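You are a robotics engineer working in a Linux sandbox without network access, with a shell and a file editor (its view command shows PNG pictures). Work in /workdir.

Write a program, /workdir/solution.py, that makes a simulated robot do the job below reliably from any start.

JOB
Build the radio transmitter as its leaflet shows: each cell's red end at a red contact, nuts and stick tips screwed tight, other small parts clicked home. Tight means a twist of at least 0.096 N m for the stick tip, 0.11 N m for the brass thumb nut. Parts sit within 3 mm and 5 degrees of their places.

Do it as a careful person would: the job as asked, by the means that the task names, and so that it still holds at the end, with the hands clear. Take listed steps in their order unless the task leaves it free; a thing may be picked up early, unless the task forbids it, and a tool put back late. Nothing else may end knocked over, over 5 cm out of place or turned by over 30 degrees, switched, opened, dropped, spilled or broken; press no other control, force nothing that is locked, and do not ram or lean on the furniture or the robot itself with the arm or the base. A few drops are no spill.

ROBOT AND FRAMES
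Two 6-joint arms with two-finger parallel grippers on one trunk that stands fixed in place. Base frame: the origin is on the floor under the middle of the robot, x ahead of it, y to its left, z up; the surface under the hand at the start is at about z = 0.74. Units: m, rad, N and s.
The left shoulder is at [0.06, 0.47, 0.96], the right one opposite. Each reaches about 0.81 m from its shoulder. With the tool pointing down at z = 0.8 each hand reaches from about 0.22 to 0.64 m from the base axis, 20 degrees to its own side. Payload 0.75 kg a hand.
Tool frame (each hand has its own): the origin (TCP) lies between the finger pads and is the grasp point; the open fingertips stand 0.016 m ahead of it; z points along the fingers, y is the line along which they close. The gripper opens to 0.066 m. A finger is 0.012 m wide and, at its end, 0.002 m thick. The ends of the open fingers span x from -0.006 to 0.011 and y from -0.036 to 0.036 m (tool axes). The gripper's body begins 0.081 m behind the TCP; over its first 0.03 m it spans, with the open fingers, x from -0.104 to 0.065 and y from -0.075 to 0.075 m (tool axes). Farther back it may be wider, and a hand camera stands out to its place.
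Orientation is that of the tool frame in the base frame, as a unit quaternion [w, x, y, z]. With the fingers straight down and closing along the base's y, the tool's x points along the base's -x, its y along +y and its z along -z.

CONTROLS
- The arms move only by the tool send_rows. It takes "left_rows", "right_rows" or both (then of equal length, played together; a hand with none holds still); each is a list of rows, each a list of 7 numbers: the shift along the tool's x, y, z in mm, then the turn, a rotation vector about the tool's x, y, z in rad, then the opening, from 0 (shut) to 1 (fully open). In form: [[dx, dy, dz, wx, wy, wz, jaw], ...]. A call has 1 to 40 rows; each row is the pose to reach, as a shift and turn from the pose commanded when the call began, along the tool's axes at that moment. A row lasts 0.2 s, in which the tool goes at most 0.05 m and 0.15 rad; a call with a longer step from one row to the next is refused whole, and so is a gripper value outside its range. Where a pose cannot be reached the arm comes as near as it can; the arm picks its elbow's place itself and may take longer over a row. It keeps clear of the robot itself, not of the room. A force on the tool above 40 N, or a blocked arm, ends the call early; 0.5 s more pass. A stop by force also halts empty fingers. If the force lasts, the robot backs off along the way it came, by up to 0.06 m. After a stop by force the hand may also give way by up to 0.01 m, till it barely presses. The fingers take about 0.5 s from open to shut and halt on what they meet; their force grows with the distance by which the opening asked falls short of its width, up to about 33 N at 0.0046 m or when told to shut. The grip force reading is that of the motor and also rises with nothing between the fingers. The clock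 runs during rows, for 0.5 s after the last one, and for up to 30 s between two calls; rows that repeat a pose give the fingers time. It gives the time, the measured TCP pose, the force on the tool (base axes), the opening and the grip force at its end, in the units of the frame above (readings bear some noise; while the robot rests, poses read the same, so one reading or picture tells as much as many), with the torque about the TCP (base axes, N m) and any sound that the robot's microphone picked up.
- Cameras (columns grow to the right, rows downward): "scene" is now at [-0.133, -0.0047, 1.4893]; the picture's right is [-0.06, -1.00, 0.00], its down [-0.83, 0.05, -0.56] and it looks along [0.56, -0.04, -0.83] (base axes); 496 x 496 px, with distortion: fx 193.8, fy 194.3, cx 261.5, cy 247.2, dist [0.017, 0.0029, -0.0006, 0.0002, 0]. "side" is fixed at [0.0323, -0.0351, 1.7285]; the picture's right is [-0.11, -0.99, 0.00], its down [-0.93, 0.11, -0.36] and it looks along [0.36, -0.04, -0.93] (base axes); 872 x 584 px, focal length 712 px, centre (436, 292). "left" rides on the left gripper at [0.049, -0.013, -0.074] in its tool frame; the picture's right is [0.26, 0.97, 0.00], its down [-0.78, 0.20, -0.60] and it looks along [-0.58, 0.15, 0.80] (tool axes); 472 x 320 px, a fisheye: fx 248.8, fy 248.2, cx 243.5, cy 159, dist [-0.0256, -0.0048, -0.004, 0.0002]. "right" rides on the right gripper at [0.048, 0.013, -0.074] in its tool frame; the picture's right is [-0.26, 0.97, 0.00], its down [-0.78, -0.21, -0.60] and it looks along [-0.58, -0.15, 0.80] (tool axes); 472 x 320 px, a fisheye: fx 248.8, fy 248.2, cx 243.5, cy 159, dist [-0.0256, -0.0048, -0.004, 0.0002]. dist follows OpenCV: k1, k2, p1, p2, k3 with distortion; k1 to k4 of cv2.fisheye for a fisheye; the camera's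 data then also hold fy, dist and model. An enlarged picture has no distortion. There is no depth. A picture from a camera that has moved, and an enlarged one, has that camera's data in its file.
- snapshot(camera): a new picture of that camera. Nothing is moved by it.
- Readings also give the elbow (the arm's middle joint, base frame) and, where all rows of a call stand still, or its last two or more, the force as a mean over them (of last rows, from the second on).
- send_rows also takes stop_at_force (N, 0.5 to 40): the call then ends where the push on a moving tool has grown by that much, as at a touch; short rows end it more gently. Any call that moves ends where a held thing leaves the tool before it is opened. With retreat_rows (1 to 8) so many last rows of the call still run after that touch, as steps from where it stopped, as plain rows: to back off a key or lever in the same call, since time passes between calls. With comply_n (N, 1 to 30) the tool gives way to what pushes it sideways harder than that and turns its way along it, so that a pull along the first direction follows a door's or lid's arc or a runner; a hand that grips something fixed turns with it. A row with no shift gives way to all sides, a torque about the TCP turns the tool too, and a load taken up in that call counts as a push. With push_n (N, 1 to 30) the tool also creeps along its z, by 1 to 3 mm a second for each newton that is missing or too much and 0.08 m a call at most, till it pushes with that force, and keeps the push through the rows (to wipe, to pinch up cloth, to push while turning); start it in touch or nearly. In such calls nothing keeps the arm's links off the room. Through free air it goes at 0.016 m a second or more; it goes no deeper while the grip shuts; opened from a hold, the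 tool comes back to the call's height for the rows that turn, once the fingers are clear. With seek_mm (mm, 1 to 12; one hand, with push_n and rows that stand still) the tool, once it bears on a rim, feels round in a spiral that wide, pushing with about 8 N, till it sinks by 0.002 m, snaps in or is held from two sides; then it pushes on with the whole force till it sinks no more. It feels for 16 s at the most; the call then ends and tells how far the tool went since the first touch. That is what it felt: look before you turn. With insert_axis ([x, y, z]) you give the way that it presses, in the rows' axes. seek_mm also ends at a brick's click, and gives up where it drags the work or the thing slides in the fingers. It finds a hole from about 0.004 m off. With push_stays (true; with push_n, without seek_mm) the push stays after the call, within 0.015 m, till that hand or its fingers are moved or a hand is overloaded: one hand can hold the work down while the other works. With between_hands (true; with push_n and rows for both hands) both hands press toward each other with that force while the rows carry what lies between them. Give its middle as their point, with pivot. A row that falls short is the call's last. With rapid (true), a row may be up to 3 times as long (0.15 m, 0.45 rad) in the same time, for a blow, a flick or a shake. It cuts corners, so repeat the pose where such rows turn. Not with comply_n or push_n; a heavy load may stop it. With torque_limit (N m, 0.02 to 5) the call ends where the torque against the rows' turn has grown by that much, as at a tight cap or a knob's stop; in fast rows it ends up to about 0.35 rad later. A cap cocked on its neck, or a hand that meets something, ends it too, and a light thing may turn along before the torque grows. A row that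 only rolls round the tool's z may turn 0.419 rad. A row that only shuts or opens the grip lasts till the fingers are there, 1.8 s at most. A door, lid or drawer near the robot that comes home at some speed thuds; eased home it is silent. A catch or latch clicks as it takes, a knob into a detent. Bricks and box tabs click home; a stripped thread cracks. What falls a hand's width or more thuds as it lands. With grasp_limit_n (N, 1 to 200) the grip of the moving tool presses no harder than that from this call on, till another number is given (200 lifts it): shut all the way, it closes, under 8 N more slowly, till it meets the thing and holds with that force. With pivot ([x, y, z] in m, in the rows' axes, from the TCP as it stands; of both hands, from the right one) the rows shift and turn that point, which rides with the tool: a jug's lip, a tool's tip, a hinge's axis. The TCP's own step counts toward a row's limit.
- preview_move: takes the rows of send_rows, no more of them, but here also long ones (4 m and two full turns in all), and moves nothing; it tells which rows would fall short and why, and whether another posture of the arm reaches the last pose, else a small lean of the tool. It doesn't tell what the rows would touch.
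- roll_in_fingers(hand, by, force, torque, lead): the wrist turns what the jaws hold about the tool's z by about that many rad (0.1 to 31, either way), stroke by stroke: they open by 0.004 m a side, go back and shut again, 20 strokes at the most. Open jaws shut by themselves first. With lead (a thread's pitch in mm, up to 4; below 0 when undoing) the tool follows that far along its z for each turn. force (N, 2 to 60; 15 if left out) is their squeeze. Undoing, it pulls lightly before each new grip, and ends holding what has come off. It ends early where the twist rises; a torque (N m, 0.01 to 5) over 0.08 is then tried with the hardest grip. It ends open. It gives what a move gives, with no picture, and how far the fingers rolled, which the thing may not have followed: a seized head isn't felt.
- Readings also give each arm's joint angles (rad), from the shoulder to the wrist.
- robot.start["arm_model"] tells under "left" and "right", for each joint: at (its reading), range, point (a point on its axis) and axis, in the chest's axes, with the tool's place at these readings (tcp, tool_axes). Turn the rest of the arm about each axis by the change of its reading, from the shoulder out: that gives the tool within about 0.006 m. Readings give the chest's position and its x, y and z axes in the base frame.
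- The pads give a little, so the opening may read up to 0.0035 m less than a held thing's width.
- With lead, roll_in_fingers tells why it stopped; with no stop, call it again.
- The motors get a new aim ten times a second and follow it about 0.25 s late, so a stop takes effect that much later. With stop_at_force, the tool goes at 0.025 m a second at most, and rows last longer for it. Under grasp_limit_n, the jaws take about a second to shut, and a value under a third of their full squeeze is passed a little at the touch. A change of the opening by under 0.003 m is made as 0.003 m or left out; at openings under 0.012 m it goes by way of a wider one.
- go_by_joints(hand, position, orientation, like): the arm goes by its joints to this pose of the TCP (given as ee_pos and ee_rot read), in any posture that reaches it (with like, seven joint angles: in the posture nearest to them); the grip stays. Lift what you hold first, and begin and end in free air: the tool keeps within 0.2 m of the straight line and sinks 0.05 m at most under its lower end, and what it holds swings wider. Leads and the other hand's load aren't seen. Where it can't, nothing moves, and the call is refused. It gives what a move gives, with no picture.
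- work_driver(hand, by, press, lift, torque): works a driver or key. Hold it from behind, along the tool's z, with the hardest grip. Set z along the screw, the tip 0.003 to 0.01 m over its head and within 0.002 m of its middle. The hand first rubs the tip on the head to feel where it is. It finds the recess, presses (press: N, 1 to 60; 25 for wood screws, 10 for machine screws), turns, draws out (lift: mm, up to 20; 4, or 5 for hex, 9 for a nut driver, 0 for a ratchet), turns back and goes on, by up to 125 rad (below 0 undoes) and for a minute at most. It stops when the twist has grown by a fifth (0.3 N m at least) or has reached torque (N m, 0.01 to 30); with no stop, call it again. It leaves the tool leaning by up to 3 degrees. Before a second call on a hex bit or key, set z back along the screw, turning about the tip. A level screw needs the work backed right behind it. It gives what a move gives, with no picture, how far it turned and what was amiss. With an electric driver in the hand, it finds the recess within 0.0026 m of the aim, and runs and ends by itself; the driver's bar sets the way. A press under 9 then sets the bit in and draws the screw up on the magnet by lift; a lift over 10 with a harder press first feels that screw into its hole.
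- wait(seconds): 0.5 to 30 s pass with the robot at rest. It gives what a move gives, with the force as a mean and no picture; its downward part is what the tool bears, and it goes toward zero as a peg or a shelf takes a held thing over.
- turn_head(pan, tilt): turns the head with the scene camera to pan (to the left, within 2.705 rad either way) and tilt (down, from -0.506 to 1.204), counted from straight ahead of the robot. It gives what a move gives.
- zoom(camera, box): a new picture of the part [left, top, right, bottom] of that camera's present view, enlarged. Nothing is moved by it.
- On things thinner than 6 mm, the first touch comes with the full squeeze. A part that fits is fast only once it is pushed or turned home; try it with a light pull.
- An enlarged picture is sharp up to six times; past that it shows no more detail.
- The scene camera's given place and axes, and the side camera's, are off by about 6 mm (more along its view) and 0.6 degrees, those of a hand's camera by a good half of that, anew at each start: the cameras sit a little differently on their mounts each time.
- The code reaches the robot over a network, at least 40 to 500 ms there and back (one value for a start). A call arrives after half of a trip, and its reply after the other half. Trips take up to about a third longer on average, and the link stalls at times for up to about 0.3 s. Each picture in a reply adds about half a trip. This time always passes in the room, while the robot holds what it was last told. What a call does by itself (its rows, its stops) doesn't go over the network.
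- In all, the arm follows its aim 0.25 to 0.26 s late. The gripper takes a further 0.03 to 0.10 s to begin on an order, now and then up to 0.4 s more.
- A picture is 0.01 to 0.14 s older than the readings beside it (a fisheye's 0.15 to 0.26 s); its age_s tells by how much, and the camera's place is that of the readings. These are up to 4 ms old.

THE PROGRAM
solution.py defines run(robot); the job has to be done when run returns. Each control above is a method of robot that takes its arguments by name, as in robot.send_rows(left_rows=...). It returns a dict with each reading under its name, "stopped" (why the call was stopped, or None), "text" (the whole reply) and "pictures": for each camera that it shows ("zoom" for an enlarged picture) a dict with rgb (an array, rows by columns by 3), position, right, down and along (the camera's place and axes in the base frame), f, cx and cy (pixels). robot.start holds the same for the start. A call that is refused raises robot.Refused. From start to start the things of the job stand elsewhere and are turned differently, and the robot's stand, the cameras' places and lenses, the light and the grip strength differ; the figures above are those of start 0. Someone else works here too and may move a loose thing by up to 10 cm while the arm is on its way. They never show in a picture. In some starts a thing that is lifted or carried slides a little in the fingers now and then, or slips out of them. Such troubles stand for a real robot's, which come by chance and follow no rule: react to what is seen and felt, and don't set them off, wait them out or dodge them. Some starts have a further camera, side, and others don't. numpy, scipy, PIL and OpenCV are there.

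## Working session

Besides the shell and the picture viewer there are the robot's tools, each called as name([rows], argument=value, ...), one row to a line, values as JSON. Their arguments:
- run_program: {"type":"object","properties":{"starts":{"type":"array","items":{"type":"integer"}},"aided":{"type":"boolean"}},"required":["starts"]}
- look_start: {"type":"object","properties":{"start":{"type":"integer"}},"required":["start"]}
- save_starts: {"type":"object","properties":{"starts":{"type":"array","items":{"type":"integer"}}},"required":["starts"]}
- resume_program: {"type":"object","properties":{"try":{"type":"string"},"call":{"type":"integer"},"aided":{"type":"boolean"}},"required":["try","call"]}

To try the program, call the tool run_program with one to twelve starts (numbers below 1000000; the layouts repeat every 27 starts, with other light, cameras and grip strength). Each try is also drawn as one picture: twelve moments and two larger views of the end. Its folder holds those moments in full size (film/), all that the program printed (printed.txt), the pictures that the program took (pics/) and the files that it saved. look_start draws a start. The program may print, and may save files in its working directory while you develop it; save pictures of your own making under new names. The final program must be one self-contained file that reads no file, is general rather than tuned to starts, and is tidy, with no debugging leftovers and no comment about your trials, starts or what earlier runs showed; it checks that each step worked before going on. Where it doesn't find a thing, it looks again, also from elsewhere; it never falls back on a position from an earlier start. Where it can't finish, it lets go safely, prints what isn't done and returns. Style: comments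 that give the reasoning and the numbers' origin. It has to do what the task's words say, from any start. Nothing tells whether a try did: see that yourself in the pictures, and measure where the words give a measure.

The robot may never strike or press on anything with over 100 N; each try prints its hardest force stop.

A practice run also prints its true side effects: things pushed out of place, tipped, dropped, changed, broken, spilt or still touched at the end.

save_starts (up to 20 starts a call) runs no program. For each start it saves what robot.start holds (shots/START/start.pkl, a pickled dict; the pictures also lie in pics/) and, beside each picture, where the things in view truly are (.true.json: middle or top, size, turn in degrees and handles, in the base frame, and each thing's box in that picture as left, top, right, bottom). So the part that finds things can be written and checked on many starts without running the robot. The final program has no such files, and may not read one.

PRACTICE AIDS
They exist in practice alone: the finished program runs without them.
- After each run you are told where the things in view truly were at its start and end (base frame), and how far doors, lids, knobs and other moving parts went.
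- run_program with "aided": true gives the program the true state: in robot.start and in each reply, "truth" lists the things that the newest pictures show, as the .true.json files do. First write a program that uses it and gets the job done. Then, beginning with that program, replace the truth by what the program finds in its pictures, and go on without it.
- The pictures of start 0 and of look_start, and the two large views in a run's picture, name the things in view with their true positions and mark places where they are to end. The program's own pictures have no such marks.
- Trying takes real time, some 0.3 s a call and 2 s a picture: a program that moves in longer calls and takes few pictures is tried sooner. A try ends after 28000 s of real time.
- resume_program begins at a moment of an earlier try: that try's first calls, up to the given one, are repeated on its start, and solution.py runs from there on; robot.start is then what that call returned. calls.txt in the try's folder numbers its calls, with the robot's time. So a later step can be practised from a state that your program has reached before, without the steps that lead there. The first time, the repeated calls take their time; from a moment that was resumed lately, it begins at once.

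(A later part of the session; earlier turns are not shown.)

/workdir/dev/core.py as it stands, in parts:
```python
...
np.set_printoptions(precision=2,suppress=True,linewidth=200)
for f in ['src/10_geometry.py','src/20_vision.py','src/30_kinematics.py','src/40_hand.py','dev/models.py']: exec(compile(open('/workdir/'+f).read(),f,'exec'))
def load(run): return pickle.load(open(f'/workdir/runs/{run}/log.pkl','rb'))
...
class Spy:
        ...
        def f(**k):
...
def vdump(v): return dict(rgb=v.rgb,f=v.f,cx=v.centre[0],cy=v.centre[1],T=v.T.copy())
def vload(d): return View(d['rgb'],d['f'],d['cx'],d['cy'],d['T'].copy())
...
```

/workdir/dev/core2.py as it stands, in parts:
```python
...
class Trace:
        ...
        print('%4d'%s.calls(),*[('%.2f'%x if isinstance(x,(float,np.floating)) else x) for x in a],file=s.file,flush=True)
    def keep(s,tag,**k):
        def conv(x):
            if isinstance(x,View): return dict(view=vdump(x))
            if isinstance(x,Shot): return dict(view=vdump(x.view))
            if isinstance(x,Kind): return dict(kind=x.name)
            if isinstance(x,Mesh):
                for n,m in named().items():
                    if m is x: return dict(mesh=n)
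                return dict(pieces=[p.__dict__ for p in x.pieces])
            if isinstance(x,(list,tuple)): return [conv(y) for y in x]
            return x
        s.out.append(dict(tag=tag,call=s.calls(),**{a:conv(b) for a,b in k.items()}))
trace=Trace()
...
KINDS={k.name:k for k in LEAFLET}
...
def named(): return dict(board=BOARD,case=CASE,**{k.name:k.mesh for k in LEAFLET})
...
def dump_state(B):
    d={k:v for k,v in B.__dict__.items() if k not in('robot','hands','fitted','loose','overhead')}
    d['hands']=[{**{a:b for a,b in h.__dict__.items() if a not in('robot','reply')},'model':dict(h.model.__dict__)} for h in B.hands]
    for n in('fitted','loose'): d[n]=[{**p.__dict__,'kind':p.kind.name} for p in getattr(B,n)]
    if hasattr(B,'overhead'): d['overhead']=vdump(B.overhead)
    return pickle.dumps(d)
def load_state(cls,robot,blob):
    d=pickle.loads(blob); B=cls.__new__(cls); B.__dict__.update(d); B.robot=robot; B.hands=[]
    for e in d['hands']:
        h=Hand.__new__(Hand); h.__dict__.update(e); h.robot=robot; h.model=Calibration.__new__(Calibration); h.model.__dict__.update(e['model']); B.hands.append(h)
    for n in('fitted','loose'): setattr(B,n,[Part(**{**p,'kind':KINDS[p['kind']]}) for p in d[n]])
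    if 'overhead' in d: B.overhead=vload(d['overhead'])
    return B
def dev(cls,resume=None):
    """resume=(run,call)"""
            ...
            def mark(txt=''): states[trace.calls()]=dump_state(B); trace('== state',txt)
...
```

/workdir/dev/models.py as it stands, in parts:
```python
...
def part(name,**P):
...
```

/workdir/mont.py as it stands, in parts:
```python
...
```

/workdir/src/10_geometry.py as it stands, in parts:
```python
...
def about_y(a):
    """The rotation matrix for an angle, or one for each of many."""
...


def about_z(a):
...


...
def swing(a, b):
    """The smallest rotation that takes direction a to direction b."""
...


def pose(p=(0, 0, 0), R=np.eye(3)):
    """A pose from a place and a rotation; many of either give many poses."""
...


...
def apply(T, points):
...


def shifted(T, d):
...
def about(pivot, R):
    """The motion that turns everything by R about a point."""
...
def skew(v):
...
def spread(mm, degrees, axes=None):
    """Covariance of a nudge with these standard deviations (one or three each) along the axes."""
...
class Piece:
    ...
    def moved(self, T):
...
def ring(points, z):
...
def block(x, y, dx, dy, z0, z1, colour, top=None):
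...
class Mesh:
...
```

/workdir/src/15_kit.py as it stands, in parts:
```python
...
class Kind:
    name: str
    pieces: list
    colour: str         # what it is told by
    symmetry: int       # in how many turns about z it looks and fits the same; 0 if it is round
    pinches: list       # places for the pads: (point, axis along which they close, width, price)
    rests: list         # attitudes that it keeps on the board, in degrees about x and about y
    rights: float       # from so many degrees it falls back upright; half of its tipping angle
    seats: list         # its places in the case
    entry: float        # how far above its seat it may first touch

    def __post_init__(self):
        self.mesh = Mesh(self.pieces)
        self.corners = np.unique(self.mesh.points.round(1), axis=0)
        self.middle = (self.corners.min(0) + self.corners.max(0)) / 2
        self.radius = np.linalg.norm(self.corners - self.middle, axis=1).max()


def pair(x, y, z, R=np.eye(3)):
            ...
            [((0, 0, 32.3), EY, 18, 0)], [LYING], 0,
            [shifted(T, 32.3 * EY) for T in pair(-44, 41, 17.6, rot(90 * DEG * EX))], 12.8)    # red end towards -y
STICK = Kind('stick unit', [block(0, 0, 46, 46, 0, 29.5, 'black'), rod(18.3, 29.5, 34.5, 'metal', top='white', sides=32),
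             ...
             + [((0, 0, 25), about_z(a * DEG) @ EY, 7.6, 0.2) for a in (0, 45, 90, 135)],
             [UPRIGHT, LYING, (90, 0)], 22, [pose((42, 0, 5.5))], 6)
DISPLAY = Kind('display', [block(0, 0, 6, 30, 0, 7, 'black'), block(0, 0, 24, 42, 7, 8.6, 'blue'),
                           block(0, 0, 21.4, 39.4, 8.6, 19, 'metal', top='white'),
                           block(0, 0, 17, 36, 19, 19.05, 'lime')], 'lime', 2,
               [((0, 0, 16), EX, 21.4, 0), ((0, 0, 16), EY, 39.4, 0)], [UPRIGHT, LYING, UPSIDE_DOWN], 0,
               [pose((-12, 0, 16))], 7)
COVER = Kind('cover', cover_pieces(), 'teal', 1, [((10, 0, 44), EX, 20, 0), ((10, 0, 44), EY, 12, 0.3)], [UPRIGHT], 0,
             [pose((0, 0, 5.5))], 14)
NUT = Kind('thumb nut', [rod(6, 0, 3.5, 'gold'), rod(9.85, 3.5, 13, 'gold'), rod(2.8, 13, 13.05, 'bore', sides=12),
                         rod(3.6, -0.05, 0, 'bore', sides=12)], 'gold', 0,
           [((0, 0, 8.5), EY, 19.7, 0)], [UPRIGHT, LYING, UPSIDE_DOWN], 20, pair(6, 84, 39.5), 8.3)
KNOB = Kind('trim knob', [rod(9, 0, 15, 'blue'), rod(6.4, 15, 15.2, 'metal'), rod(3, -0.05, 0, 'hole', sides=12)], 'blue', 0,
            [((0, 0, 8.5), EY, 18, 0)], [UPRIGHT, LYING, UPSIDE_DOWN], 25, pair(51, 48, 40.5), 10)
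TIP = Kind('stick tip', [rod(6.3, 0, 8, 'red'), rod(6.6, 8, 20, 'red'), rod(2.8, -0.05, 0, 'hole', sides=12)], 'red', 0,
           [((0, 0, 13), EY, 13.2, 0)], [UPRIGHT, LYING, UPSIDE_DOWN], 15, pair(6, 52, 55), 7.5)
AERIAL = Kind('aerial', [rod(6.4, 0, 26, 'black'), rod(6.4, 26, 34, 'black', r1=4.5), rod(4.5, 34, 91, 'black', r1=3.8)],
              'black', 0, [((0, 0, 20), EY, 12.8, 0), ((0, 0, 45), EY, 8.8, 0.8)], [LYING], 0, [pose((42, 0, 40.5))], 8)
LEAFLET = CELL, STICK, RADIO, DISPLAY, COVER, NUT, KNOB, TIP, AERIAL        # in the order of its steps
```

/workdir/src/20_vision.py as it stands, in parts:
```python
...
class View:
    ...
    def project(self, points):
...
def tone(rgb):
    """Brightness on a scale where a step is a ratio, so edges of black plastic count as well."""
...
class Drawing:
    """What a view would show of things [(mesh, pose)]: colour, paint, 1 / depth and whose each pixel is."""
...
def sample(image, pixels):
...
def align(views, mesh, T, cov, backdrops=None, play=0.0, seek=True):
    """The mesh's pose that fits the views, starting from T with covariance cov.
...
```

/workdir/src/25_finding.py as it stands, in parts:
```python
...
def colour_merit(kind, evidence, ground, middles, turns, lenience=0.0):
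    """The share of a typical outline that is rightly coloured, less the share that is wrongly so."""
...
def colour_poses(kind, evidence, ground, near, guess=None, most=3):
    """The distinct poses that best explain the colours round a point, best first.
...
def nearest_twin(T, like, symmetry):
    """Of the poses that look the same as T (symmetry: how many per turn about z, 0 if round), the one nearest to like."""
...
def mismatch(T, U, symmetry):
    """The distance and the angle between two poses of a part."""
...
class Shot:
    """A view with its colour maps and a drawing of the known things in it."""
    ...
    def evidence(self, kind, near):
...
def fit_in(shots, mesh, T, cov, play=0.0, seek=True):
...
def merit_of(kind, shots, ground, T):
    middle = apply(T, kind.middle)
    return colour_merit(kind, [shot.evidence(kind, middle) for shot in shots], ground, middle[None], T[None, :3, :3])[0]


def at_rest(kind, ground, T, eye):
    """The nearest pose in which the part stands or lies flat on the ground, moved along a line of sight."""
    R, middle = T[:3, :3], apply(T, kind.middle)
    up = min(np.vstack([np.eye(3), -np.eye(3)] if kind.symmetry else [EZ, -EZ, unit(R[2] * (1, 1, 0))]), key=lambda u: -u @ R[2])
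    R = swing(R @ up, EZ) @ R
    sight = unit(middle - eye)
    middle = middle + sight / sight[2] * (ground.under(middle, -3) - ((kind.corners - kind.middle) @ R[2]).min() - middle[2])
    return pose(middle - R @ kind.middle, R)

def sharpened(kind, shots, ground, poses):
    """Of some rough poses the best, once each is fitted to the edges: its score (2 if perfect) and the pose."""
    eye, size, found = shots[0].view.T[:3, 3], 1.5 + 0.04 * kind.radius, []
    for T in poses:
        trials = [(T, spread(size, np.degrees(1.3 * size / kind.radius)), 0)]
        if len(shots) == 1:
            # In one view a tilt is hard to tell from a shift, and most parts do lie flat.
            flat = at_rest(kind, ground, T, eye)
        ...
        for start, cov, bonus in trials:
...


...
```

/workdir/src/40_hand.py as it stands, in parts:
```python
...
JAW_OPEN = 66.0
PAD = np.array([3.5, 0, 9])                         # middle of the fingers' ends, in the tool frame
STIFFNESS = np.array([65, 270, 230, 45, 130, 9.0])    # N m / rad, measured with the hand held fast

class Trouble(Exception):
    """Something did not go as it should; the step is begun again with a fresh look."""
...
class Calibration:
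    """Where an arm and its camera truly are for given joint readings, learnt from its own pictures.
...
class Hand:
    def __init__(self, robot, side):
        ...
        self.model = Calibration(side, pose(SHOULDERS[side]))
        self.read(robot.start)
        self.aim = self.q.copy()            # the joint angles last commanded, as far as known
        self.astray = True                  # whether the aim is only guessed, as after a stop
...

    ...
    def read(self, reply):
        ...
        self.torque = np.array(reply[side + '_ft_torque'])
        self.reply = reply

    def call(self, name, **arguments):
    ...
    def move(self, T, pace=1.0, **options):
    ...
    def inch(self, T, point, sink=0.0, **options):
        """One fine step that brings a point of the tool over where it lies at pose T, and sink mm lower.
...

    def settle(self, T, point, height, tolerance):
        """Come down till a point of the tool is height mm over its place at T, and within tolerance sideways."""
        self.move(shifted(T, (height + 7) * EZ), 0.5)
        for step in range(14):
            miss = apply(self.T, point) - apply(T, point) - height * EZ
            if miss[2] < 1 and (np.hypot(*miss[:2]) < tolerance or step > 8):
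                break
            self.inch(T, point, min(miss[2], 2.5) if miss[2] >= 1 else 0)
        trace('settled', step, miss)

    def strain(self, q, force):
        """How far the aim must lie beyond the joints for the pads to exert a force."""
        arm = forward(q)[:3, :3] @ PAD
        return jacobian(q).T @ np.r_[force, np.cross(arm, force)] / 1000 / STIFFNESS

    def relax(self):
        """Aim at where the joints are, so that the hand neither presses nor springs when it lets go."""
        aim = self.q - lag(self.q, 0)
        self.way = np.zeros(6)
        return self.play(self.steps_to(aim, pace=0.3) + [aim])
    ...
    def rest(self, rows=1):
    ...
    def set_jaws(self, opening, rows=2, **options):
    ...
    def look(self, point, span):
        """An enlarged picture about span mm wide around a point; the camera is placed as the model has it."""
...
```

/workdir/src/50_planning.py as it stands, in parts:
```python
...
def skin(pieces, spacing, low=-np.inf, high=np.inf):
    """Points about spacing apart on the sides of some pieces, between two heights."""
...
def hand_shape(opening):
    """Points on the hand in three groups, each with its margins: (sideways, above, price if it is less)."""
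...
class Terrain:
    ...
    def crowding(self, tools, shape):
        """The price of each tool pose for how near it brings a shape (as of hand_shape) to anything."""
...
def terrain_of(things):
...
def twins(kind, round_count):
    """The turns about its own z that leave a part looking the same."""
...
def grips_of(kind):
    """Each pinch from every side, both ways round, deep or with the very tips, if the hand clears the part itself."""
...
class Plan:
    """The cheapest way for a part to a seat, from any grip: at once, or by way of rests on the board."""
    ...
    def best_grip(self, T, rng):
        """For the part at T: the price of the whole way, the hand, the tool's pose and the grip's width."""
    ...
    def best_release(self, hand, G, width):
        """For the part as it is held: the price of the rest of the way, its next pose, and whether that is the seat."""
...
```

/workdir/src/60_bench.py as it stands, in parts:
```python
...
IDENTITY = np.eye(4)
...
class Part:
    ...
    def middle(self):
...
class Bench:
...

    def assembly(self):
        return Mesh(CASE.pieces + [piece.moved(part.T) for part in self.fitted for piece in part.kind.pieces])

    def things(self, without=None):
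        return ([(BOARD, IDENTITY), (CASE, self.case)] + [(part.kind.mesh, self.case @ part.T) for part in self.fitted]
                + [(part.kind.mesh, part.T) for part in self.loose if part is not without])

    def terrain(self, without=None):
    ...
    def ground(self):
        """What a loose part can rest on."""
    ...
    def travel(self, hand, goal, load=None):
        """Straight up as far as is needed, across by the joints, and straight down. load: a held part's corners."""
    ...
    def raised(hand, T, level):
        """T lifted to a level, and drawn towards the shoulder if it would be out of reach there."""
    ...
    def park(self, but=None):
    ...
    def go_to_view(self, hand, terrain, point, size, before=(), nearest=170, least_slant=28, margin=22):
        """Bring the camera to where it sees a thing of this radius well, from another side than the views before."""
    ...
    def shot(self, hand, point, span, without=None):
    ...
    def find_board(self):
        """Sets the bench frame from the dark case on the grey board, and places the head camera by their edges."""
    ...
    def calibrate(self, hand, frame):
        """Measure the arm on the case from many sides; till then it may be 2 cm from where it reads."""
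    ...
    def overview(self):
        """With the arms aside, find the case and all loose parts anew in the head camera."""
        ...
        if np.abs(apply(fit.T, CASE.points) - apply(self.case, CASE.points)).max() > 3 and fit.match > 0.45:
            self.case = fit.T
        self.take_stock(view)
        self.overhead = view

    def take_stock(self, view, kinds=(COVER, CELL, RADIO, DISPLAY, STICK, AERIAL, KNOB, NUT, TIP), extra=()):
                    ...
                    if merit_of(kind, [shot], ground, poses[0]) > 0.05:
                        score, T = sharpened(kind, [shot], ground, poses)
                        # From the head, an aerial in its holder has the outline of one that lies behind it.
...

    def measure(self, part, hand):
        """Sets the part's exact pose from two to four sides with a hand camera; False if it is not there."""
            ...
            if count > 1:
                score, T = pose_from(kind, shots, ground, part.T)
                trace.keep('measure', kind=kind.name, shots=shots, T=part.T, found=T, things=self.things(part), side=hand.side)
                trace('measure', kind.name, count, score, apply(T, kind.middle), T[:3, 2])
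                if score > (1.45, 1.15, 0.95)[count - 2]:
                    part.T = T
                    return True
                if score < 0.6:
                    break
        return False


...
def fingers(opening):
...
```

```bash
cd /workdir && python - <<'E'
s=open('src/15_kit.py').read()
s=s.replace("[rod(6, 0, 3.5, 'gold'), rod(9.85, 3.5, 13, 'gold')","[rod(6.4, 0, 3, 'gold'), rod(9.9, 3, 13, 'gold')").replace("rod(3.6, -0.05, 0, 'bore'","rod(3.8, -0.05, 0, 'bore'")
s=s.replace("[rod(9, 0, 15, 'blue'), rod(6.4, 15, 15.2, 'metal')","[rod(8.85, 0, 14.6, 'blue'), rod(6.4, 14.6, 15, 'metal')")
s=s.replace("block(0, 0, 21.4, 39.4, 8.6, 19, 'metal', top='white')","block(0, 0, 21.4, 39.4, 8.6, 19, 'metal')")
s=s.replace("""    entry: float        # how far above its seat it may first touch
""","""    entry: float        # how far above its seat it may first touch
    clicks: bool = False
    twist: float = 0.0  # N m at which it counts as tight, if it is screwed on
""")
s=s.replace("12.8)    # red end towards -y","12.8, True)    # red end towards -y").replace("[pose((42, 0, 5.5))], 6)","[pose((42, 0, 5.5))], 6, True)").replace("[pose((-12, 0, 16))], 7)","[pose((-12, 0, 16))], 7, True)")
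s=s.replace("pair(6, 84, 39.5), 8.3)","pair(6, 84, 39.5), 8.3, twist=0.11)").replace("pair(51, 48, 40.5), 10)","pair(51, 48, 40.5), 10, True)").replace("pair(6, 52, 55), 7.5)","pair(6, 52, 55), 7.5, twist=0.096)").replace("[pose((42, 0, 40.5))], 8)","[pose((42, 0, 40.5))], 8, True)")
open('src/15_kit.py','w').write(s)

s=open('src/25_finding.py').read()
s=s.replace('''    return colour_merit(kind, [shot.evidence(kind, middle) for shot in shots], ground, middle[None], T[None, :3, :3])[0]
''','''    return colour_merit(kind, [shot.evidence(kind, middle) for shot in shots], ground, middle[None], T[None, :3, :3])[0]


def ribbing(view, T, z):
    """How much the brightness ripples round the near side of a stick tip, z mm from its holed end."""
    x, y, _ = apply(inv(T), view.T[:3, 3])
    a = np.arctan2(y, x) + np.linspace(-0.8, 0.8, 33)
    bands = np.array([ring(6.4 * np.c_[np.cos(a), np.sin(a)], z + dz) for dz in (-1, 0, 1)])
    return np.abs(np.diff(tone(sample(view.smooth, view.project(apply(T, bands)))).mean((0, 2)), 2)).mean()
''')
old=s[s.index('def sharpened('):]
new='''def sharpened(kind, shots, ground, T):
    """A rough pose fitted to the edges: its score (about 1.5 for a good fit) and the pose."""
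    size = 1.5 + 0.04 * kind.radius
    trials, found = [(T, spread(size, np.degrees(1.3 * size / kind.radius)), 0)], []
    if len(shots) == 1:
        # In one view a tilt is hard to tell from a shift, and most parts do lie flat.
        trials.append((at_rest(kind, ground, T, shots[0].view.T[:3, 3]),
                       spread([size, size, 0.5], [0.3, 0.3, np.degrees(1.5 * size / kind.radius)]), 0.05))
    for start, cov, bonus in trials:
        fit = fit_in(shots, kind.mesh, start, cov, 0.8 * (len(shots) > 1))
        if kind is TIP and len(shots) > 1:
            # Its two ends have the same outline, but only the upper one is ribbed.
            upper, lower = (sum(ribbing(shot.view, fit.T, z) for shot in shots) for z in (15, 5))
            bonus += 0.3 * (upper - lower) / (upper + lower + 1e-6)
        found.append((merit_of(kind, shots, ground, fit.T) + fit.match + bonus, fit.T))
    return max(found, key=lambda f: f[0])


def pose_from(kind, shots, ground, guess):
    """For a part that several views show within about a centimetre of a guess: the best pose,
    its score, and its lead over the best in another attitude."""
    near = apply(guess, kind.middle)
    poses = [guess]
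    if kind is not COVER:
        poses += colour_poses(kind, [shot.evidence(kind, near) for shot in shots], ground, near)
    found = [sharpened(kind, shots, ground, T) for T in poses]
    if kind in (NUT, KNOB, TIP):
        end_for_end = max(found, key=lambda f: f[0])[1] @ about(kind.middle, about_y(np.pi))
        found.append(sharpened(kind, shots, ground, end_for_end))
    score, T = max(found, key=lambda f: f[0])
    return T, score, score - max([other for other, U in found if mismatch(T, U, kind.symmetry)[1] > 25 * DEG], default=0)
'''
s=s.replace(old,new)
open('src/25_finding.py','w').write(s)
s=open('src/60_bench.py').read()
s=s.replace("score, T = sharpened(kind, [shot], ground, poses)","score, T = max((sharpened(kind, [shot], ground, T) for T in poses), key=lambda f: f[0])")
s=s.replace("score, T = pose_from(kind, shots, ground, part.T)","T, score, lead = pose_from(kind, shots, ground, part.T)")
s=s.replace("count, score, apply","count, score, lead, apply").replace("if score > (1.45, 1.15, 0.95)[count - 2]:","if score > (1.3, 1.1, 0.85)[count - 2] and lead >= (0.2, 0.1, 0)[count - 2]:")
open('src/60_bench.py','w').write(s)
E
cat > dev/t_parts.py <<'E'
exec(open('/workdir/dev/core2.py').read())
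D=pickle.load(open('/workdir/dev/parts.pkl','rb'))
for i,d in enumerate(D):
    if not any(n in d['kind'] for n in sys.argv[1].split(',')): continue
    kind=KINDS[d['kind']]; things=[(named()[n],T) for n,T in d['things'] if n]
    shots=[Shot(v,Drawing(v,things)) for v in map(vload,d['views'])]
    out=[]
    for n in (2,3):
        T,s,l=pose_from(kind,shots[:n],terrain_of(things[:2]),shifted(d['T'],[2,-2,0]))
        out.append('%.2f/%.2f t%d'%(s,l,np.arccos(T[2,2])/DEG))
    print(i,d['kind'][-4:],*out,'(%d)'%d['t']['tilt'],end=' | ')
E
(python dev/t_parts.py tip,display,radio > /tmp/a.txt 2>&1 &  python dev/t_parts.py nut,knob > /tmp/b.txt 2>&1; wait); cat /tmp/a.txt; echo; cat /tmp/b.txt
```

```text
2  tip 1.94/1.07 t0 1.94/1.12 t0 (0) | 5  tip 1.87/0.63 t90 1.83/0.66 t90 (90) | 6 play 0.80/0.65 t47 0.93/0.93 t47 (48) | 7 dule 1.30/1.30 t90 1.24/1.24 t90 (90) | 13  tip 1.78/0.89 t0 1.78/0.92 t0 (0) | 14 dule 1.30/1.30 t90 1.25/1.25 t90 (90) | 15  tip 1.81/0.69 t90 1.67/0.58 t90 (90) | 16 play 1.16/1.16 t0 1.16/1.16 t0 (0) | 18 dule 0.62/0.62 t0 0.51/0.51 t0 (0) | 23  tip 1.90/0.56 t90 1.91/0.61 t90 (90) | 26  tip 1.87/0.60 t90 1.89/0.64 t90 (90) | 27 play 1.16/1.16 t0 1.14/1.14 t0 (0) | 32  tip 1.81/1.07 t1 1.81/1.13 t0 (0) | 34  tip 1.75/0.85 t66 1.54/0.62 t65 (66) | 35 dule 1.42/1.42 t90 1.57/1.57 t90 (90) | 36 play 1.13/1.13 t0 1.16/1.16 t0 (0) | 42 dule 1.56/1.56 t89 1.58/1.58 t89 (90) | 44  tip 1.83/0.55 t89 1.91/0.77 t90 (90) | 52  tip 1.80/0.93 t1 1.80/0.92 t0 (0) | 54  tip 1.84/0.58 t90 1.84/0.67 t91 (90) | 55 play 1.22/1.22 t0 1.15/1.15 t0 (0) | 56 dule 1.23/1.23 t90 1.14/0.52 t90 (90) | 59 play 1.44/1.44 t0 1.43/1.43 t0 (0) | 63  tip 1.89/1.10 t0 1.33/0.84 t0 (0) | 
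0  nut 1.31/0.44 t0 1.38/0.49 t0 (0) | 1  nut 1.71/0.40 t0 1.70/0.41 t0 (0) | 4 knob 1.37/0.62 t0 1.47/0.60 t0 (0) | 8 knob 1.51/0.65 t0 1.42/0.49 t0 (0) | 11  nut 1.32/0.58 t20 1.27/0.52 t20 (20) | 12 knob 1.45/0.69 t0 1.25/0.55 t1 (0) | 17 knob 1.48/0.65 t0 1.44/0.60 t0 (0) | 19  nut 1.75/0.41 t0 1.70/0.42 t0 (0) | 20  nut 0.90/0.32 t1 1.23/0.43 t0 (0) | 22 knob 1.33/0.60 t1 1.42/0.63 t0 (0) | 25 knob 1.40/0.76 t0 1.43/0.68 t0 (0) | 28  nut 1.74/0.43 t0 1.74/0.46 t0 (0) | 30  nut 1.59/0.44 t0 1.60/0.40 t0 (0) | 31 knob 1.11/0.80 t0 1.25/0.74 t1 (0) | 37 knob 1.36/0.68 t0 1.39/0.58 t0 (0) | 39  nut 0.98/0.38 t0 1.24/0.48 t0 (0) | 40  nut 1.66/0.39 t0 1.64/0.37 t0 (0) | 41 knob 1.46/0.65 t0 1.47/0.64 t0 (0) | 45 knob 1.45/0.65 t0 1.41/0.63 t0 (0) | 47 knob 1.41/0.66 t0 1.34/0.54 t0 (0) | 49  nut 1.58/0.18 t179 1.60/0.19 t179 (180) | 50  nut 1.71/0.50 t0 1.70/0.51 t0 (0) | 53 knob 1.35/0.70 t0 1.26/0.71 t0 (0) | 58 knob 1.43/0.59 t1 1.49/0.61 t0 (0) | 60  nut 0.42/0.16 t0 0.87/0.28 t0 (0) | 62  nut 1.45/0.23 t90 1.38/0.34 t89 (90) | 65 knob 1.40/0.48 t90 1.25/0.21 t90 (90) | 
```

```bash
cd /workdir && python - <<'E'
s=open('src/60_bench.py').read()
s=s.replace("(1.3, 1.1, 0.85)[count - 2] and lead >= (0.2, 0.1, 0)","(1.1, 0.9, 0.7)[count - 2] and lead >= (0.25, 0.12, 0)").replace("if score < 0.6:\n                    break","if score < 0.35:\n                    break")
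s=s.replace("""    def assembly(self):
        return Mesh(CASE.pieces + [piece.moved(part.T) for part in self.fitted for piece in part.kind.pieces])
""","""    def assembly(self):
        return Mesh(CASE.pieces + [piece.moved(part.T) for part in self.fitted for piece in part.kind.pieces])

    def place_case(self, T):
        \"\"\"Note the case's pose as a camera has it; it does stand flat on the board.\"\"\"
        self.case = pose(T[:3, 3] * (1, 1, 0), about_z(np.arctan2(T[1, 0], T[0, 0])))
""").replace("            self.case = fit.T\n","            self.place_case(fit.T)\n")
open('src/60_bench.py','w').write(s)

s=open('src/40_hand.py').read()
old=s[s.index('    def settle('):s.index('    def strain(')]
new='''    def settle(self, T, point, height, tolerance):
        """Come down till a point of the tool is height mm over its place at T, and within tolerance sideways."""
        self.move(shifted(T, (height + 7) * EZ), 0.3)
        owed = 0
        for step in range(14):
            miss = apply(self.T, point) - apply(T, point) - height * EZ
            if miss[2] < 1 and (np.hypot(*miss[:2]) < tolerance or step > 8) or owed > STALL:
                break
            owed = self.sink(T, point, min(miss[2], 2.5) if miss[2] >= 1 else 0, owed)
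        trace('settled', step, miss, owed)
        return miss

    def sink(self, T, point, depth, owed):
        """One step of inch; gives how many mm the tool now owes of its way down, as when it bears on something."""
        before = apply(self.T, point)[2]
        self.inch(T, point, depth)
        return max(owed + depth - (before - apply(self.T, point)[2]), 0)

'''
s=s.replace(old,new)
s=s.replace("STIFFNESS = np","STALL = 5.0                                         # mm of aim beyond the tool that mean contact, at 2 N / mm\nSTIFFNESS = np")
s=s.replace("""        self.reply = reply
""","""        self.clicked = self.clicked or any(sound in reply['text'] for sound in ('snap', 'click'))
        self.reply = reply
        trace.heard(reply)
""").replace("""        self.read(robot.start)
""","""        self.clicked = False                # whether a click was heard since this was last cleared
        self.read(robot.start)
""")
open('src/40_hand.py','w').write(s)
s=open('dev/core2.py').read()
s=s.replace("    def keep(s,tag,**k):","""    def heard(s,r):
        for l in r['text'].split('\\n'):
            if 'heard' in l or 'stopped' in l.lower() and 'stops so' not in l: s('   >>',l[:200])
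    def keep(s,tag,**k):""")
open('dev/core2.py','w').write(s)
E
cat > src/70_skills.py <<'E'
# ----------------------------------------------------------------------------------------------
# Handling one part: take it, set it down, seat it, screw it on, and check it.
# ----------------------------------------------------------------------------------------------

@dataclass
class Hold:
    """A part in a hand; G is the tool's pose in the part's frame."""
    hand: Hand
    kind: Kind
    G: np.ndarray
    width: float

    @property
    def T(self):
        return self.hand.T @ inv(self.G)

    @property
    def foot(self):
        """The point of the part that has to find its place, in the tool frame."""
        return apply(inv(self.G), self.kind.middle * (self.kind is CELL))

    @property
    def corners(self):
        return apply(inv(self.G), skin(self.kind.pieces, 15))


def roomy_opening(terrain, tools, width):
    """The widest opening of the jaws that costs nothing more at these tool poses than a narrow one."""
    openings = [min(round(width + extra), round(JAW_OPEN)) for extra in (14, 9, 5)]
    prices = [terrain.crowding(np.array(tools), hand_shape(opening)).max() for opening in openings]
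    return next(opening for opening, price in zip(openings, prices) if price <= prices[-1] + 0.15)


class Fitter(Bench):
    def __init__(self, robot):
        super().__init__(robot)
        self.hold = None

    # ---- taking and leaving ----

    def approach(self, hand, part, tool, width):
        """Bring the open fingers round the part, after a last look from just above it; gives the part's pose."""
        kind, G = part.kind, inv(part.T) @ tool
        self.park(but=hand)
        hand.set_jaws(roomy_opening(self.terrain(part), [tool], width))
        above = apply(part.T, kind.corners)[:, 2].max() - apply(tool, fingers(hand.opening).points)[:, 2].min()
        self.travel(hand, shifted(tool, min(above + 14, 45) * EZ))
        hand.rest(2)
        shot = self.shot(hand, part.middle, 2 * kind.radius + 25, part)
        fit = fit_in([shot], kind.mesh, part.T, spread([1.5, 1.5, 0.4], min(3, 60 / kind.radius)))
        merit = merit_of(kind, [shot], self.ground(), fit.T)
        trace('last look', kind.name, fit.match, fit.count, merit, gap(part.T, fit.T)[:3], gap(part.T, fit.T)[3:] / DEG)
        trace.keep('last look', shots=[shot], kind=kind.name, T=part.T, found=fit.T, things=self.things(part) + [(fingers(hand.width), hand.T)])
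        if fit.match < 0.3 or merit < 0:
            raise Trouble(f'the {kind.name} has moved')
        part.T = nearest_twin(fit.T, part.T, kind.symmetry)
        if hand.settle(part.T @ G, PAD, 0, 0.8)[2] > 3.5:
            raise Trouble(f'the fingers are held up above the {kind.name}')

    def grip(self, hand, part, width):
        hand.set_jaws(0, 3)
        # The pads give, so the opening reads about 1.1 mm less than the part is wide.
        trace('gripped', hand.width, width)
        if abs(hand.width + 1.1 - width) > 2.5:
            raise Trouble(f'the grip on the {part.kind.name} is {hand.width:.0f} mm wide, not {width:.0f}')
        self.hold = Hold(hand, part.kind, centred(part.kind, inv(part.T) @ hand.T, width), width)
        self.loose.remove(part)

    def take(self, hand, part, tool, width):
        self.approach(hand, part, tool, width)
        self.grip(hand, part, width)
        hand.move(self.raised(hand, hand.T, hand.T[2, 3] + 30), 0.25)
        self.look_at_hold()

    def look_at_hold(self):
        """Find how the part sits in the fingers now, and give the picture."""
        hold = self.hold
        hand, kind = hold.hand, hold.kind
        if abs(hand.width + 1.1 - hold.width) > 3:
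            raise Trouble(f'the {kind.name} has slipped')
        hand.rest(2)
        shot = self.shot(hand, apply(hold.T, kind.middle), 2 * kind.radius + 20)
        # Between flat pads it can only slide along them and turn about the line on which they close.
        pads = pose(apply(hand.T, PAD), hand.T[:3, :3])
        carry = np.eye(6)
        carry[:3, 3:] = skew(pads[:3, 3] - hold.T[:3, 3])
        still, slid = (fit_in([shot], kind.mesh, hold.T, carry @ spread([mm, 0.4, mm], [0.8, degrees, 0.8], pads[:3, :3]) @ carry.T)
                       for mm, degrees in ((0.8, 2), (3.5, 9)))
        fit = slid if slid.match > still.match + 0.08 else still
        g = gap(hold.G, inv(fit.T) @ hand.T)
        trace('in hand', kind.name, still.match, slid.match, fit.count, g[:3], g[3:] / DEG)
        trace.keep('in hand', shots=[shot], kind=kind.name, T=hold.T, found=fit.T, things=self.things() + [(fingers(hand.width), hand.T)])
        if fit.match < 0.25:
            raise Trouble(f'the {kind.name} does not show in the fingers as it should')
        hold.G = inv(nearest_twin(fit.T, hold.T, kind.symmetry)) @ hand.T
        return shot

    def let_go(self):
        """Open and rise; the part is loose again till it is found to be seated."""
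        hold, self.hold = self.hold, None
        hand, part = hold.hand, Part(hold.kind, hold.T)
        hand.relax()
        hand.set_jaws(roomy_opening(self.terrain(), [hand.T], hold.width), 4)
        self.loose.append(part)
        hand.move(self.raised(hand, hand.T, hand.T[2, 3] + 30), 0.25)
        return part

    def put(self, T):
        """Set the held part down at T on the board."""
        hold = self.hold
        self.travel(hold.hand, shifted(T @ hold.G, 25 * EZ), hold.corners)
        self.look_at_hold()
        hold.hand.settle(T @ hold.G, hold.foot, 0, 3)
        return self.let_go()

    # ---- seating ----

    def case_as_seen(self, views, covering):
        """The case's pose as one hand's camera has it from one place, with these things before it."""
        backdrops = [Drawing(view, [(BOARD, IDENTITY)] + covering) for view in views]
        fit = align(views, self.assembly(), self.case, spread([2.5, 2.5, 0.8], [0.25, 0.25, 1.5]), backdrops)
        g = gap(self.case, fit.T)
        trace('case', fit.match, fit.count, g[:3], g[3:] / DEG)
        trace.keep('case', shots=views, mesh=self.assembly(), T=self.case, found=fit.T, things=[(BOARD, IDENTITY)] + covering)
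        return fit

    def seat(self, local):
        """Bring the held part into its place, given in the case's frame, and push it home."""
        hold = self.hold
        hand, kind = hold.hand, hold.kind
        self.travel(hand, shifted(self.case @ local @ hold.G, (kind.entry + 16) * EZ), hold.corners)
        for attempt in range(4):
            views, case = [self.look_at_hold().view, hand.look(apply(self.case, local[:3, 3] / 2), 260)], self.case
            fit = self.case_as_seen(views, [(kind.mesh, hold.T), (fingers(hand.width), hand.T)])
            if fit.match > 0.45 and fit.count > 150:
                case = fit.T
                self.place_case(case)
            elif kind is not COVER:
                raise Trouble('the case is not where it was')
            if self.push_home(case @ local):
                return
            hand.move(shifted(hand.T, 16 * EZ), 0.25)
        raise Trouble(f'the {kind.name} does not go in')

    def push_home(self, target):
        """From above, down by feel. False if the part stays on the rim."""
        hold = self.hold
        hand, kind, tool = hold.hand, hold.kind, target @ hold.G

        def height():
            return (apply(hand.T, hold.foot) - apply(tool, hold.foot))[2]

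        def state(tag):
            trace(tag, apply(hand.T, hold.foot) - apply(tool, hold.foot), gap(tool, hand.T)[3:] / DEG, hand.force, hand.width)

        hand.clicked, owed = False, 0
        hand.settle(tool, hold.foot, kind.entry + 2, 0.5)
        while owed < STALL and height() > -3:
            owed = hand.sink(tool, hold.foot, 1.5, owed)
            state('sink')
        if height() > kind.entry - 1.5:
            return False
        for force in (8, 11, 14, 17, 20) if kind.clicks else ():
            if hand.clicked:
                break
            hand.move(shifted(tool, (height() - 0.5) * EZ), load=-force * EZ, hold=2)
            state(f'push {force}')
        return True

    # ---- checking ----

    def examine(self, part, hand, seat):
        """The part's pose in the case's frame, from two sides, each time measured against the case itself."""
        kind, shots = part.kind, []
        for _ in range(2):
            self.go_to_view(hand, self.terrain(part), part.middle, min(kind.radius, 30), [s.view for s in shots], 165 + 0.4 * kind.radius)
            views = [hand.look(part.middle, 2 * kind.radius + 45), hand.look(apply(self.case, seat[:3, 3] / 2), 260)]
            fit = self.case_as_seen(views, [(kind.mesh, part.T), (fingers(hand.width), hand.T)])
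            if fit.match > 0.45 and fit.count > 150:
                if not shots:
                    self.place_case(fit.T)
                views[0].T = self.case @ inv(fit.T) @ views[0].T
            shots.append(Shot(views[0], Drawing(views[0], self.things(part) + [(fingers(hand.width), hand.T)])))
        fits = [fit_in(shots, kind.mesh, T, spread([1, 1, 2.5], min(2, 60 / kind.radius)), 0.3)
                for T in (part.T, nearest_twin(self.case @ seat, part.T, kind.symmetry))]
        fit = max(fits, key=lambda f: f.match)
        local = inv(self.case) @ fit.T
        g = gap(nearest_twin(seat, local, kind.symmetry), local)
        trace('examined', kind.name, [round(float(f.match), 2) for f in fits], fit.count, g[:3], g[3:] / DEG)
        trace.keep('examined', shots=shots, kind=kind.name, T=part.T, found=fit.T, things=self.things(part))
        part.T = fit.T
        return local if fit.match > 0.35 else None


def centred(kind, G, width):
    """The grip G as the closing pads leave it: square to the faces that they meet, with the part midway."""
    grips = grips_of(kind)
    candidates = (twins(kind, 72)[:, None] @ grips.G[grips.width == width]).reshape(-1, 4, 4)
    like = candidates[np.argmax(np.einsum('nij,ij->n', candidates[:, :3, :3], G[:3, :3]))]
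    R = swing(G[:3, 1], like[:3, 1]) @ G[:3, :3]
    pad = apply(G, PAD)
    return pose(pad - R[:, 1] * (R[:, 1] @ (pad - like[:3, 3])) - R @ PAD, R)
E
cat > src/80_job.py <<'E'
# ----------------------------------------------------------------------------------------------
# The job.
# ----------------------------------------------------------------------------------------------

class Job(Fitter):
    def prepare(self):
        frame = self.find_board()
        for hand in self.hands:
            hand.model = Calibration(hand.side, inv(frame) @ pose(SHOULDERS[hand.side]))
        self.overview()
        for hand in self.hands:
            self.calibrate(hand, frame)

    def free_seats(self, kind):
        return [seat for seat in kind.seats
                if not any(part.kind is kind and np.linalg.norm(part.T[:3, 3] - seat[:3, 3]) < 10 for part in self.fitted)]

    def plan(self, part, seat):
        return Plan(self.hands, self.terrain(part), part.kind, self.case @ seat, part.middle)

    def fit_one(self, kind):
        """Find a loose part of this kind and bring it to a free seat."""
        self.overview()
        trace.mark(kind.name)
        parts = [part for part in self.loose if part.kind is kind]
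        if not parts:
            raise Trouble(f'no {kind.name} is to be seen')
        options = []
        for part, seat in itertools.product(parts, self.free_seats(kind)):
            plan = self.plan(part, seat)
            options.append((*plan.best_grip(part.T, self.rng)[:2], part, seat, plan))
        trace('options', [(round(float(o[0]), 2), o[1].side, o[2].middle.round().tolist(), o[3][1, 3]) for o in options])
        _, hand, part, seat, plan = min(options, key=lambda option: option[0])
        for _ in range(6):
            if not self.measure(part, hand):
                self.loose.remove(part)
                raise Trouble(f'the {kind.name} is not where it seemed to be')
            price, hand, tool, width = plan.best_grip(part.T, self.rng)
            trace('grip', price, hand.side, tool[:3, 3], tool[:3, 2], width)
            if not np.isfinite(price):
                raise Trouble(f'there is no way to take the {kind.name}')
            self.take(hand, part, tool, width)
            price, T, is_seat = plan.best_release(hand, self.hold.G, width)
            trace('release', price, is_seat, T[:3, 3], T[:3, 2], (T @ self.hold.G)[:3, 2])
            if is_seat:
                break
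            part = self.put(T)
        trace.mark('seat')
        self.seat(inv(self.case) @ T)
        part = self.let_go()
        local = self.examine(part, hand, seat)
        self.loose.remove(part)
        self.fitted.append(Part(kind, seat if local is None else local))
E
cat > solution.py <<'E'
exec(open('/workdir/dev/core2.py').read())
@dev(Job)
def run(B):
    B.prepare()
    for kind in LEAFLET[:5]:
        for seat in kind.seats: B.fit_one(kind)
    B.overview(); trace.mark('end')
E
python - <<'E'
s=open('/workdir/dev/core2.py').read()
s=s.replace("if k not in('robot','hands','fitted','loose','overhead')}","if k not in('robot','hands','fitted','loose','overhead','hold')}\n    d['hold']=B.hold and (B.hold.hand.side,B.hold.kind.name,B.hold.G,B.hold.width)")
s=s.replace("    if 'overhead' in d: B.overhead=vload(d['overhead'])","    if d['hold']: B.hold=Hold(B.hands[d['hold'][0]=='right'],KINDS[d['hold'][1]],*d['hold'][2:])")
s=s.replace("    if hasattr(B,'overhead'): d['overhead']=vdump(B.overhead)\n","")
open('/workdir/dev/core2.py','w').write(s)
s=open('/workdir/src/60_bench.py').read()
s=s.replace("        self.overhead = view\n","        trace.keep('overview', view=view, things=self.things())\n")
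open('/workdir/src/60_bench.py','w').write(s)
E
python -c "exec(open('/workdir/solution.py').read())"
```

```text
(no output)
```

run_program(starts=[1], aided=true)

```text
start 1: the program crashed; ended at 331 s after 205 calls; force stops 0; side effects: radio cell1 is still touched; radio cell1 does not stay where it was left; picture: runs/030_start1/film.png
truly, at the start (base frame, m): stick unit middle [0.595, -0.07, 0.776], turned -98.0 degrees; stick unit middle [0.592, -0.288, 0.776], turned -64.0 degrees; transmitter cover middle [0.51, 0.185, 0.773], turned 0.0 degrees; lithium cell middle [0.286, 0.205, 0.757], turned 4.0 degrees; stick tip middle [0.32, -0.17, 0.758], turned -90.0 degrees; trim knob middle [0.594, -0.137, 0.756], turned -74.0 degrees; brass thumb nut middle [0.34, -0.299, 0.754], turned -76.0 degrees; lithium cell middle [0.331, 0.087, 0.757], turned -3.0 degrees; stick tip middle [0.431, -0.189, 0.755], turned 29.0 degrees; trim knob middle [0.571, -0.22, 0.756], turned -157.0 degrees; brass thumb nut middle [0.475, -0.287, 0.754], turned -162.0 degrees; display module middle [0.357, -0.219, 0.757], turned 34.0 degrees; radio module middle [0.513, -0.147, 0.76], turned 124.0 degrees; transmitter aerial middle [0.435, -0.275, 0.794], turned -90.0 degrees; folded club t-shirt middle [0.43, -0.468, 0.771], turned -89.0 degrees; folded club t-shirt middle [0.438, -0.463, 0.75], turned -91.0 degrees
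truly, at the end (base frame, m): stick unit middle [0.595, -0.07, 0.776], turned -98.0 degrees; stick unit middle [0.592, -0.288, 0.776], turned -64.0 degrees; transmitter cover middle [0.51, 0.185, 0.773], turned 0.0 degrees; lithium cell middle [0.437, -0.061, 0.86], turned -90.0 degrees; stick tip middle [0.32, -0.17, 0.758], turned -90.0 degrees; trim knob middle [0.594, -0.137, 0.756], turned -74.0 degrees; brass thumb nut middle [0.34, -0.299, 0.754], turned -76.0 degrees; lithium cell middle [0.44, 0.022, 0.766], turned -90.0 degrees; stick tip middle [0.43, -0.188, 0.754], turned 119.0 degrees; trim knob middle [0.571, -0.22, 0.756], turned -157.0 degrees; brass thumb nut middle [0.475, -0.287, 0.754], turned -162.0 degrees; display module middle [0.357, -0.219, 0.757], turned 34.0 degrees; radio module middle [0.513, -0.147, 0.76], turned 124.0 degrees; transmitter aerial middle [0.435, -0.275, 0.794], turned -90.0 degrees; grey project board middle [0.455, -0.02, 0.75], turned -90.0 degrees; transmitter case middle [0.484, -0.019, 0.773], turned -90.0 degrees
calls 205 real 141 s
Traceback (most recent call last):
  File "<string>", line 68, in run
  File "solution.py", line 6, in run
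    for seat in kind.seats: B.fit_one(kind)
                            ~~~~~~~~~^^^^^^
  File "/workdir/src/80_job.py", line 49, in fit_one
    self.seat(inv(self.case) @ T)
    ~~~~~~~~~^^^^^^^^^^^^^^^^^^^^
  File "/workdir/src/70_skills.py", line 131, in seat
    self.travel(hand, shifted(self.case @ local @ hold.G, (kind.entry + 16) * EZ), hold.corners)
    ~~~~~~~~~~~^^^^^^^^^^^^^^^^^^^^^^^^^^^^^^^^^^^^^^^^^^^^^^^^^^^^^^^^^^^^^^^^^^^^^^^^^^^^^^^^^
  File "/workdir/src/60_bench.py", line 69, in travel
    hand.move(goal, 0.6)
    ~~~~~~~~~^^^^^^^^^^^
  File "/workdir/src/40_hand.py", line 213, in move
    return self.follow(self.line(T, pace), **options)
           ~~~~~~~~~~~^^^^^^^^^^^^^^^^^^^^^^^^^^^^^^^
  File "/workdir/src/40_hand.py", line 208, in follow
    reply = self.play(rows + rows[-1:] * hold, **options)
  File "/workdir/src/40_hand.py", line 186, in play
    raise Trouble(f'the {self.side} arm was stopped: {reply["stopped"] or "out of reach"}')
<run_path>.Trouble: the left arm was stopped: out of reach
```

```bash
cd /workdir && cut -c1-170 runs/030_start1/trace.txt | grep -v -E "calib|stock" | sed -n '1,200p' | tail -n +25; python - <<'E'
exec(open('/workdir/dev/core2.py').read())
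L=load('030_start1')['log']
print(L[-1]['r']['text'][-700:]); print(L[-1]['k'])
E
```

```text
  96 travel right 0 [ 2.4   0.47 -0.13]
 101 overview case 0.84 [ 0.26  0.08 -0.    0.   -0.    0.  ]
 101 == state cell
 101 options [(1.24, 'left', [-154.0, 107.0, 9.0], np.float64(73.3)), (1.69, 'right', [-154.0, 107.0, 9.0], np.float64(-8.700000000000003)), (1.51, 'left', [-197.0, 226.0
 102 travel left 0 [-1.91 -1.1  -1.15]
 106 travel left 0 [-0.51  1.25 -0.17]
 108 measure cell 2 1.35 1.35 [-154.54  107.49    7.84] [ 1.   -0.05  0.  ]
 108 grip 1.30 left [-159.76  107.76   20.56] [ 0.13 -0.01 -0.99] 18
 113 travel left 70 [ 0.86  0.56 -0.24]
 115 last look cell 0.90 239 0.78 [ 0.28  0.69 -0.1 ] [ 0.04  0.89 -0.1 ]
 125 settled 9 [-0.63 -1.18 -0.09] 0.70
 126 gripped 16.80 18
 129 in hand cell 0.83 0.82 198 [-0.31  0.49  0.45] [-0.16 -0.07 -0.07]
 129 release 1.15 True [-44.   73.3  17.6] [ 0. -1.  0.] [-0.09 -0.13 -0.99]
 129 == state seat
 134 travel left 70 [-0.94  0.12 -0.7 ]
 136 in hand cell 0.73 0.73 199 [-0.2   0.15 -0.03] [-0.32 -0.3  -0.  ]
 137 case 0.73 1224 [-0.43  0.53 -1.08] [0.13 0.04 0.08]
 147 settled 9 [-0.57  0.4  -2.95] 0
 148 sink [ 0.15 -0.41 11.36] [0.22 0.27 0.01] [-2.7  2.2  0.2] 16.80
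 149 sink [ 0.89 -1.24 11.17] [0.04 0.05 0.02] [0.9 0.6 1.2] 16.80
 150 sink [ 0.37 -0.42  8.95] [0.14 0.13 0.08] [-0.4  0.5 -0.7] 16.80
 151 sink [ 0.22 -0.22  8.97] [0.19 0.18 0.07] [-3.9  3.2  0.5] 16.80
 152 sink [-0.03 -0.05  8.06] [0.25 0.24 0.06] [-1.4  1.5  1.8] 16.80
 153 sink [-0.06 -0.04  6.62] [0.24 0.27 0.11] [-1.1  0.5  1.7] 16.80
 154 sink [ 0.15 -0.25  6.4 ] [0.2  0.18 0.04] [-1.   1.7  2.5] 16.80
 155 push 8 [-0.63  0.69  4.42] [ 0.15 -0.03  0.03] [ 6.18 -7.11  3.42] 16.80
 156    >> heard: snap
 156 push 11 [-1.5   1.65 -0.87] [ 0.48  0.28 -0.19] [-0.22 -0.6   8.  ] 16.80
 162 travel left 70 [-1.09  0.8  -0.99]
 165 case 0.71 1400 [-0.28  1.02 -0.01] [-0.14  0.03 -0.14]
 170 travel left 130 [-0.27  0.09  2.39]
 173 case 0.67 1400 [-0.46 -0.51 -0.77] [-0.08  0.22  0.12]
 173 examined cell [0.66, 0.67] 357 [-0.22  0.32  0.99] [ 0.2  -0.   -0.21]
 174 travel left 0 [-0.29 -1.08 -0.26]
 179 overview case 0.78 [ 0.25 -0.37  0.    0.   -0.    0.  ]
 179 == state cell
 179 options [(2.15, 'left', [-197.0, 226.0, 6.0], np.float64(-8.700000000000003))]
 181 travel left 0 [ 0.03 -0.06  0.42]
 185 travel left 0 [-0.67 -0.17  0.18]
 187 measure cell 2 1.43 1.43 [-199.28  227.05    8.54] [1.   0.07 0.  ]
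 187 grip 1.56 left [-194.43  227.38   19.01] [-0.13 -0.01 -0.99] 18
 189 travel left 0 [-0.52  1.37 -1.17]
 191 last look cell 0.82 239 0.88 [-0.21 -1.39  0.17] [-0.16 -1.26 -0.13]
 197 settled 5 [-0.29  0.24 -1.8 ] 0.07
 198 gripped 16.80 18
 201 in hand cell 0.80 0.72 183 [ 0.05  0.49 -0.92] [-0.18 -1.72  0.05]
 201 release inf True [-44.72  -7.1   17.6 ] [-0. -1.  0.] [ 0.99  0.09 -0.09]
 201 == state seat
.347, 0.312]
left_elbow: [0.1591, 0.184, 1.0042]
left hand out of reach, approached as far as the arm can: row 2 (row 2: joint 2 at its end (1 is at the shoulder); short by 0.021 m and 0.0 rad)
right_ee_pos: [0.3337, -0.4402, 1.0063]
right_ee_rot: [-0.006, 0.0, 1.0, 0.0]
right_contact_force: [0.9, 0.7, 0.3]
right_ft_torque: [-0.01, 0.0, -0.03]
right_gripper_width: 0.0659
right_finger_force: 0.0
right_joint angles: [0.108, -0.25, 0.0, 2.019, 0.002, 1.384, 0.108]
right_elbow: [0.0441, -0.4719, 1.2649]
left joints allow a turn about the tool's z of: [3.316, -2.618]
chest position: [-0.0, 0.0002, 0.96]
chest axes: [[1.0, 0.0, 0.0], [0.0, 1.0, 0.0], [0.0, 0.0, 1.0]]
head pan, tilt: [0.002, 0.951]
{'left_rows': [[-2.3517886128178134, -21.19961982639376, 3.163277534679594, 0.006487907174122006, 0.0010060267525364326, -0.002828004435708719, 0.0], [-3.332684597207731, -41.01490099980072, 7.19655314576562, 0.004308472968427067, 0.002049105625327894, -0.003923147065639582, 0.0], [-4.467730338750471, -60.90599768984768, 11.233061403761894, 0.002443737693060677, 0.002321274339079866, -0.004958721867801861, 0.0], [-5.721696284595737, -81.2044272978004, 15.273377639487762, 0.002522827410658673, 0.001991090641888553, -0.0012723631730688174, 0.0], [-5.721696284595737, -81.2044272978004, 15.273377639487762, 0.002522827410658673, 0.001991090641888553, -0.0012723631730688174, 0.0]]}
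```

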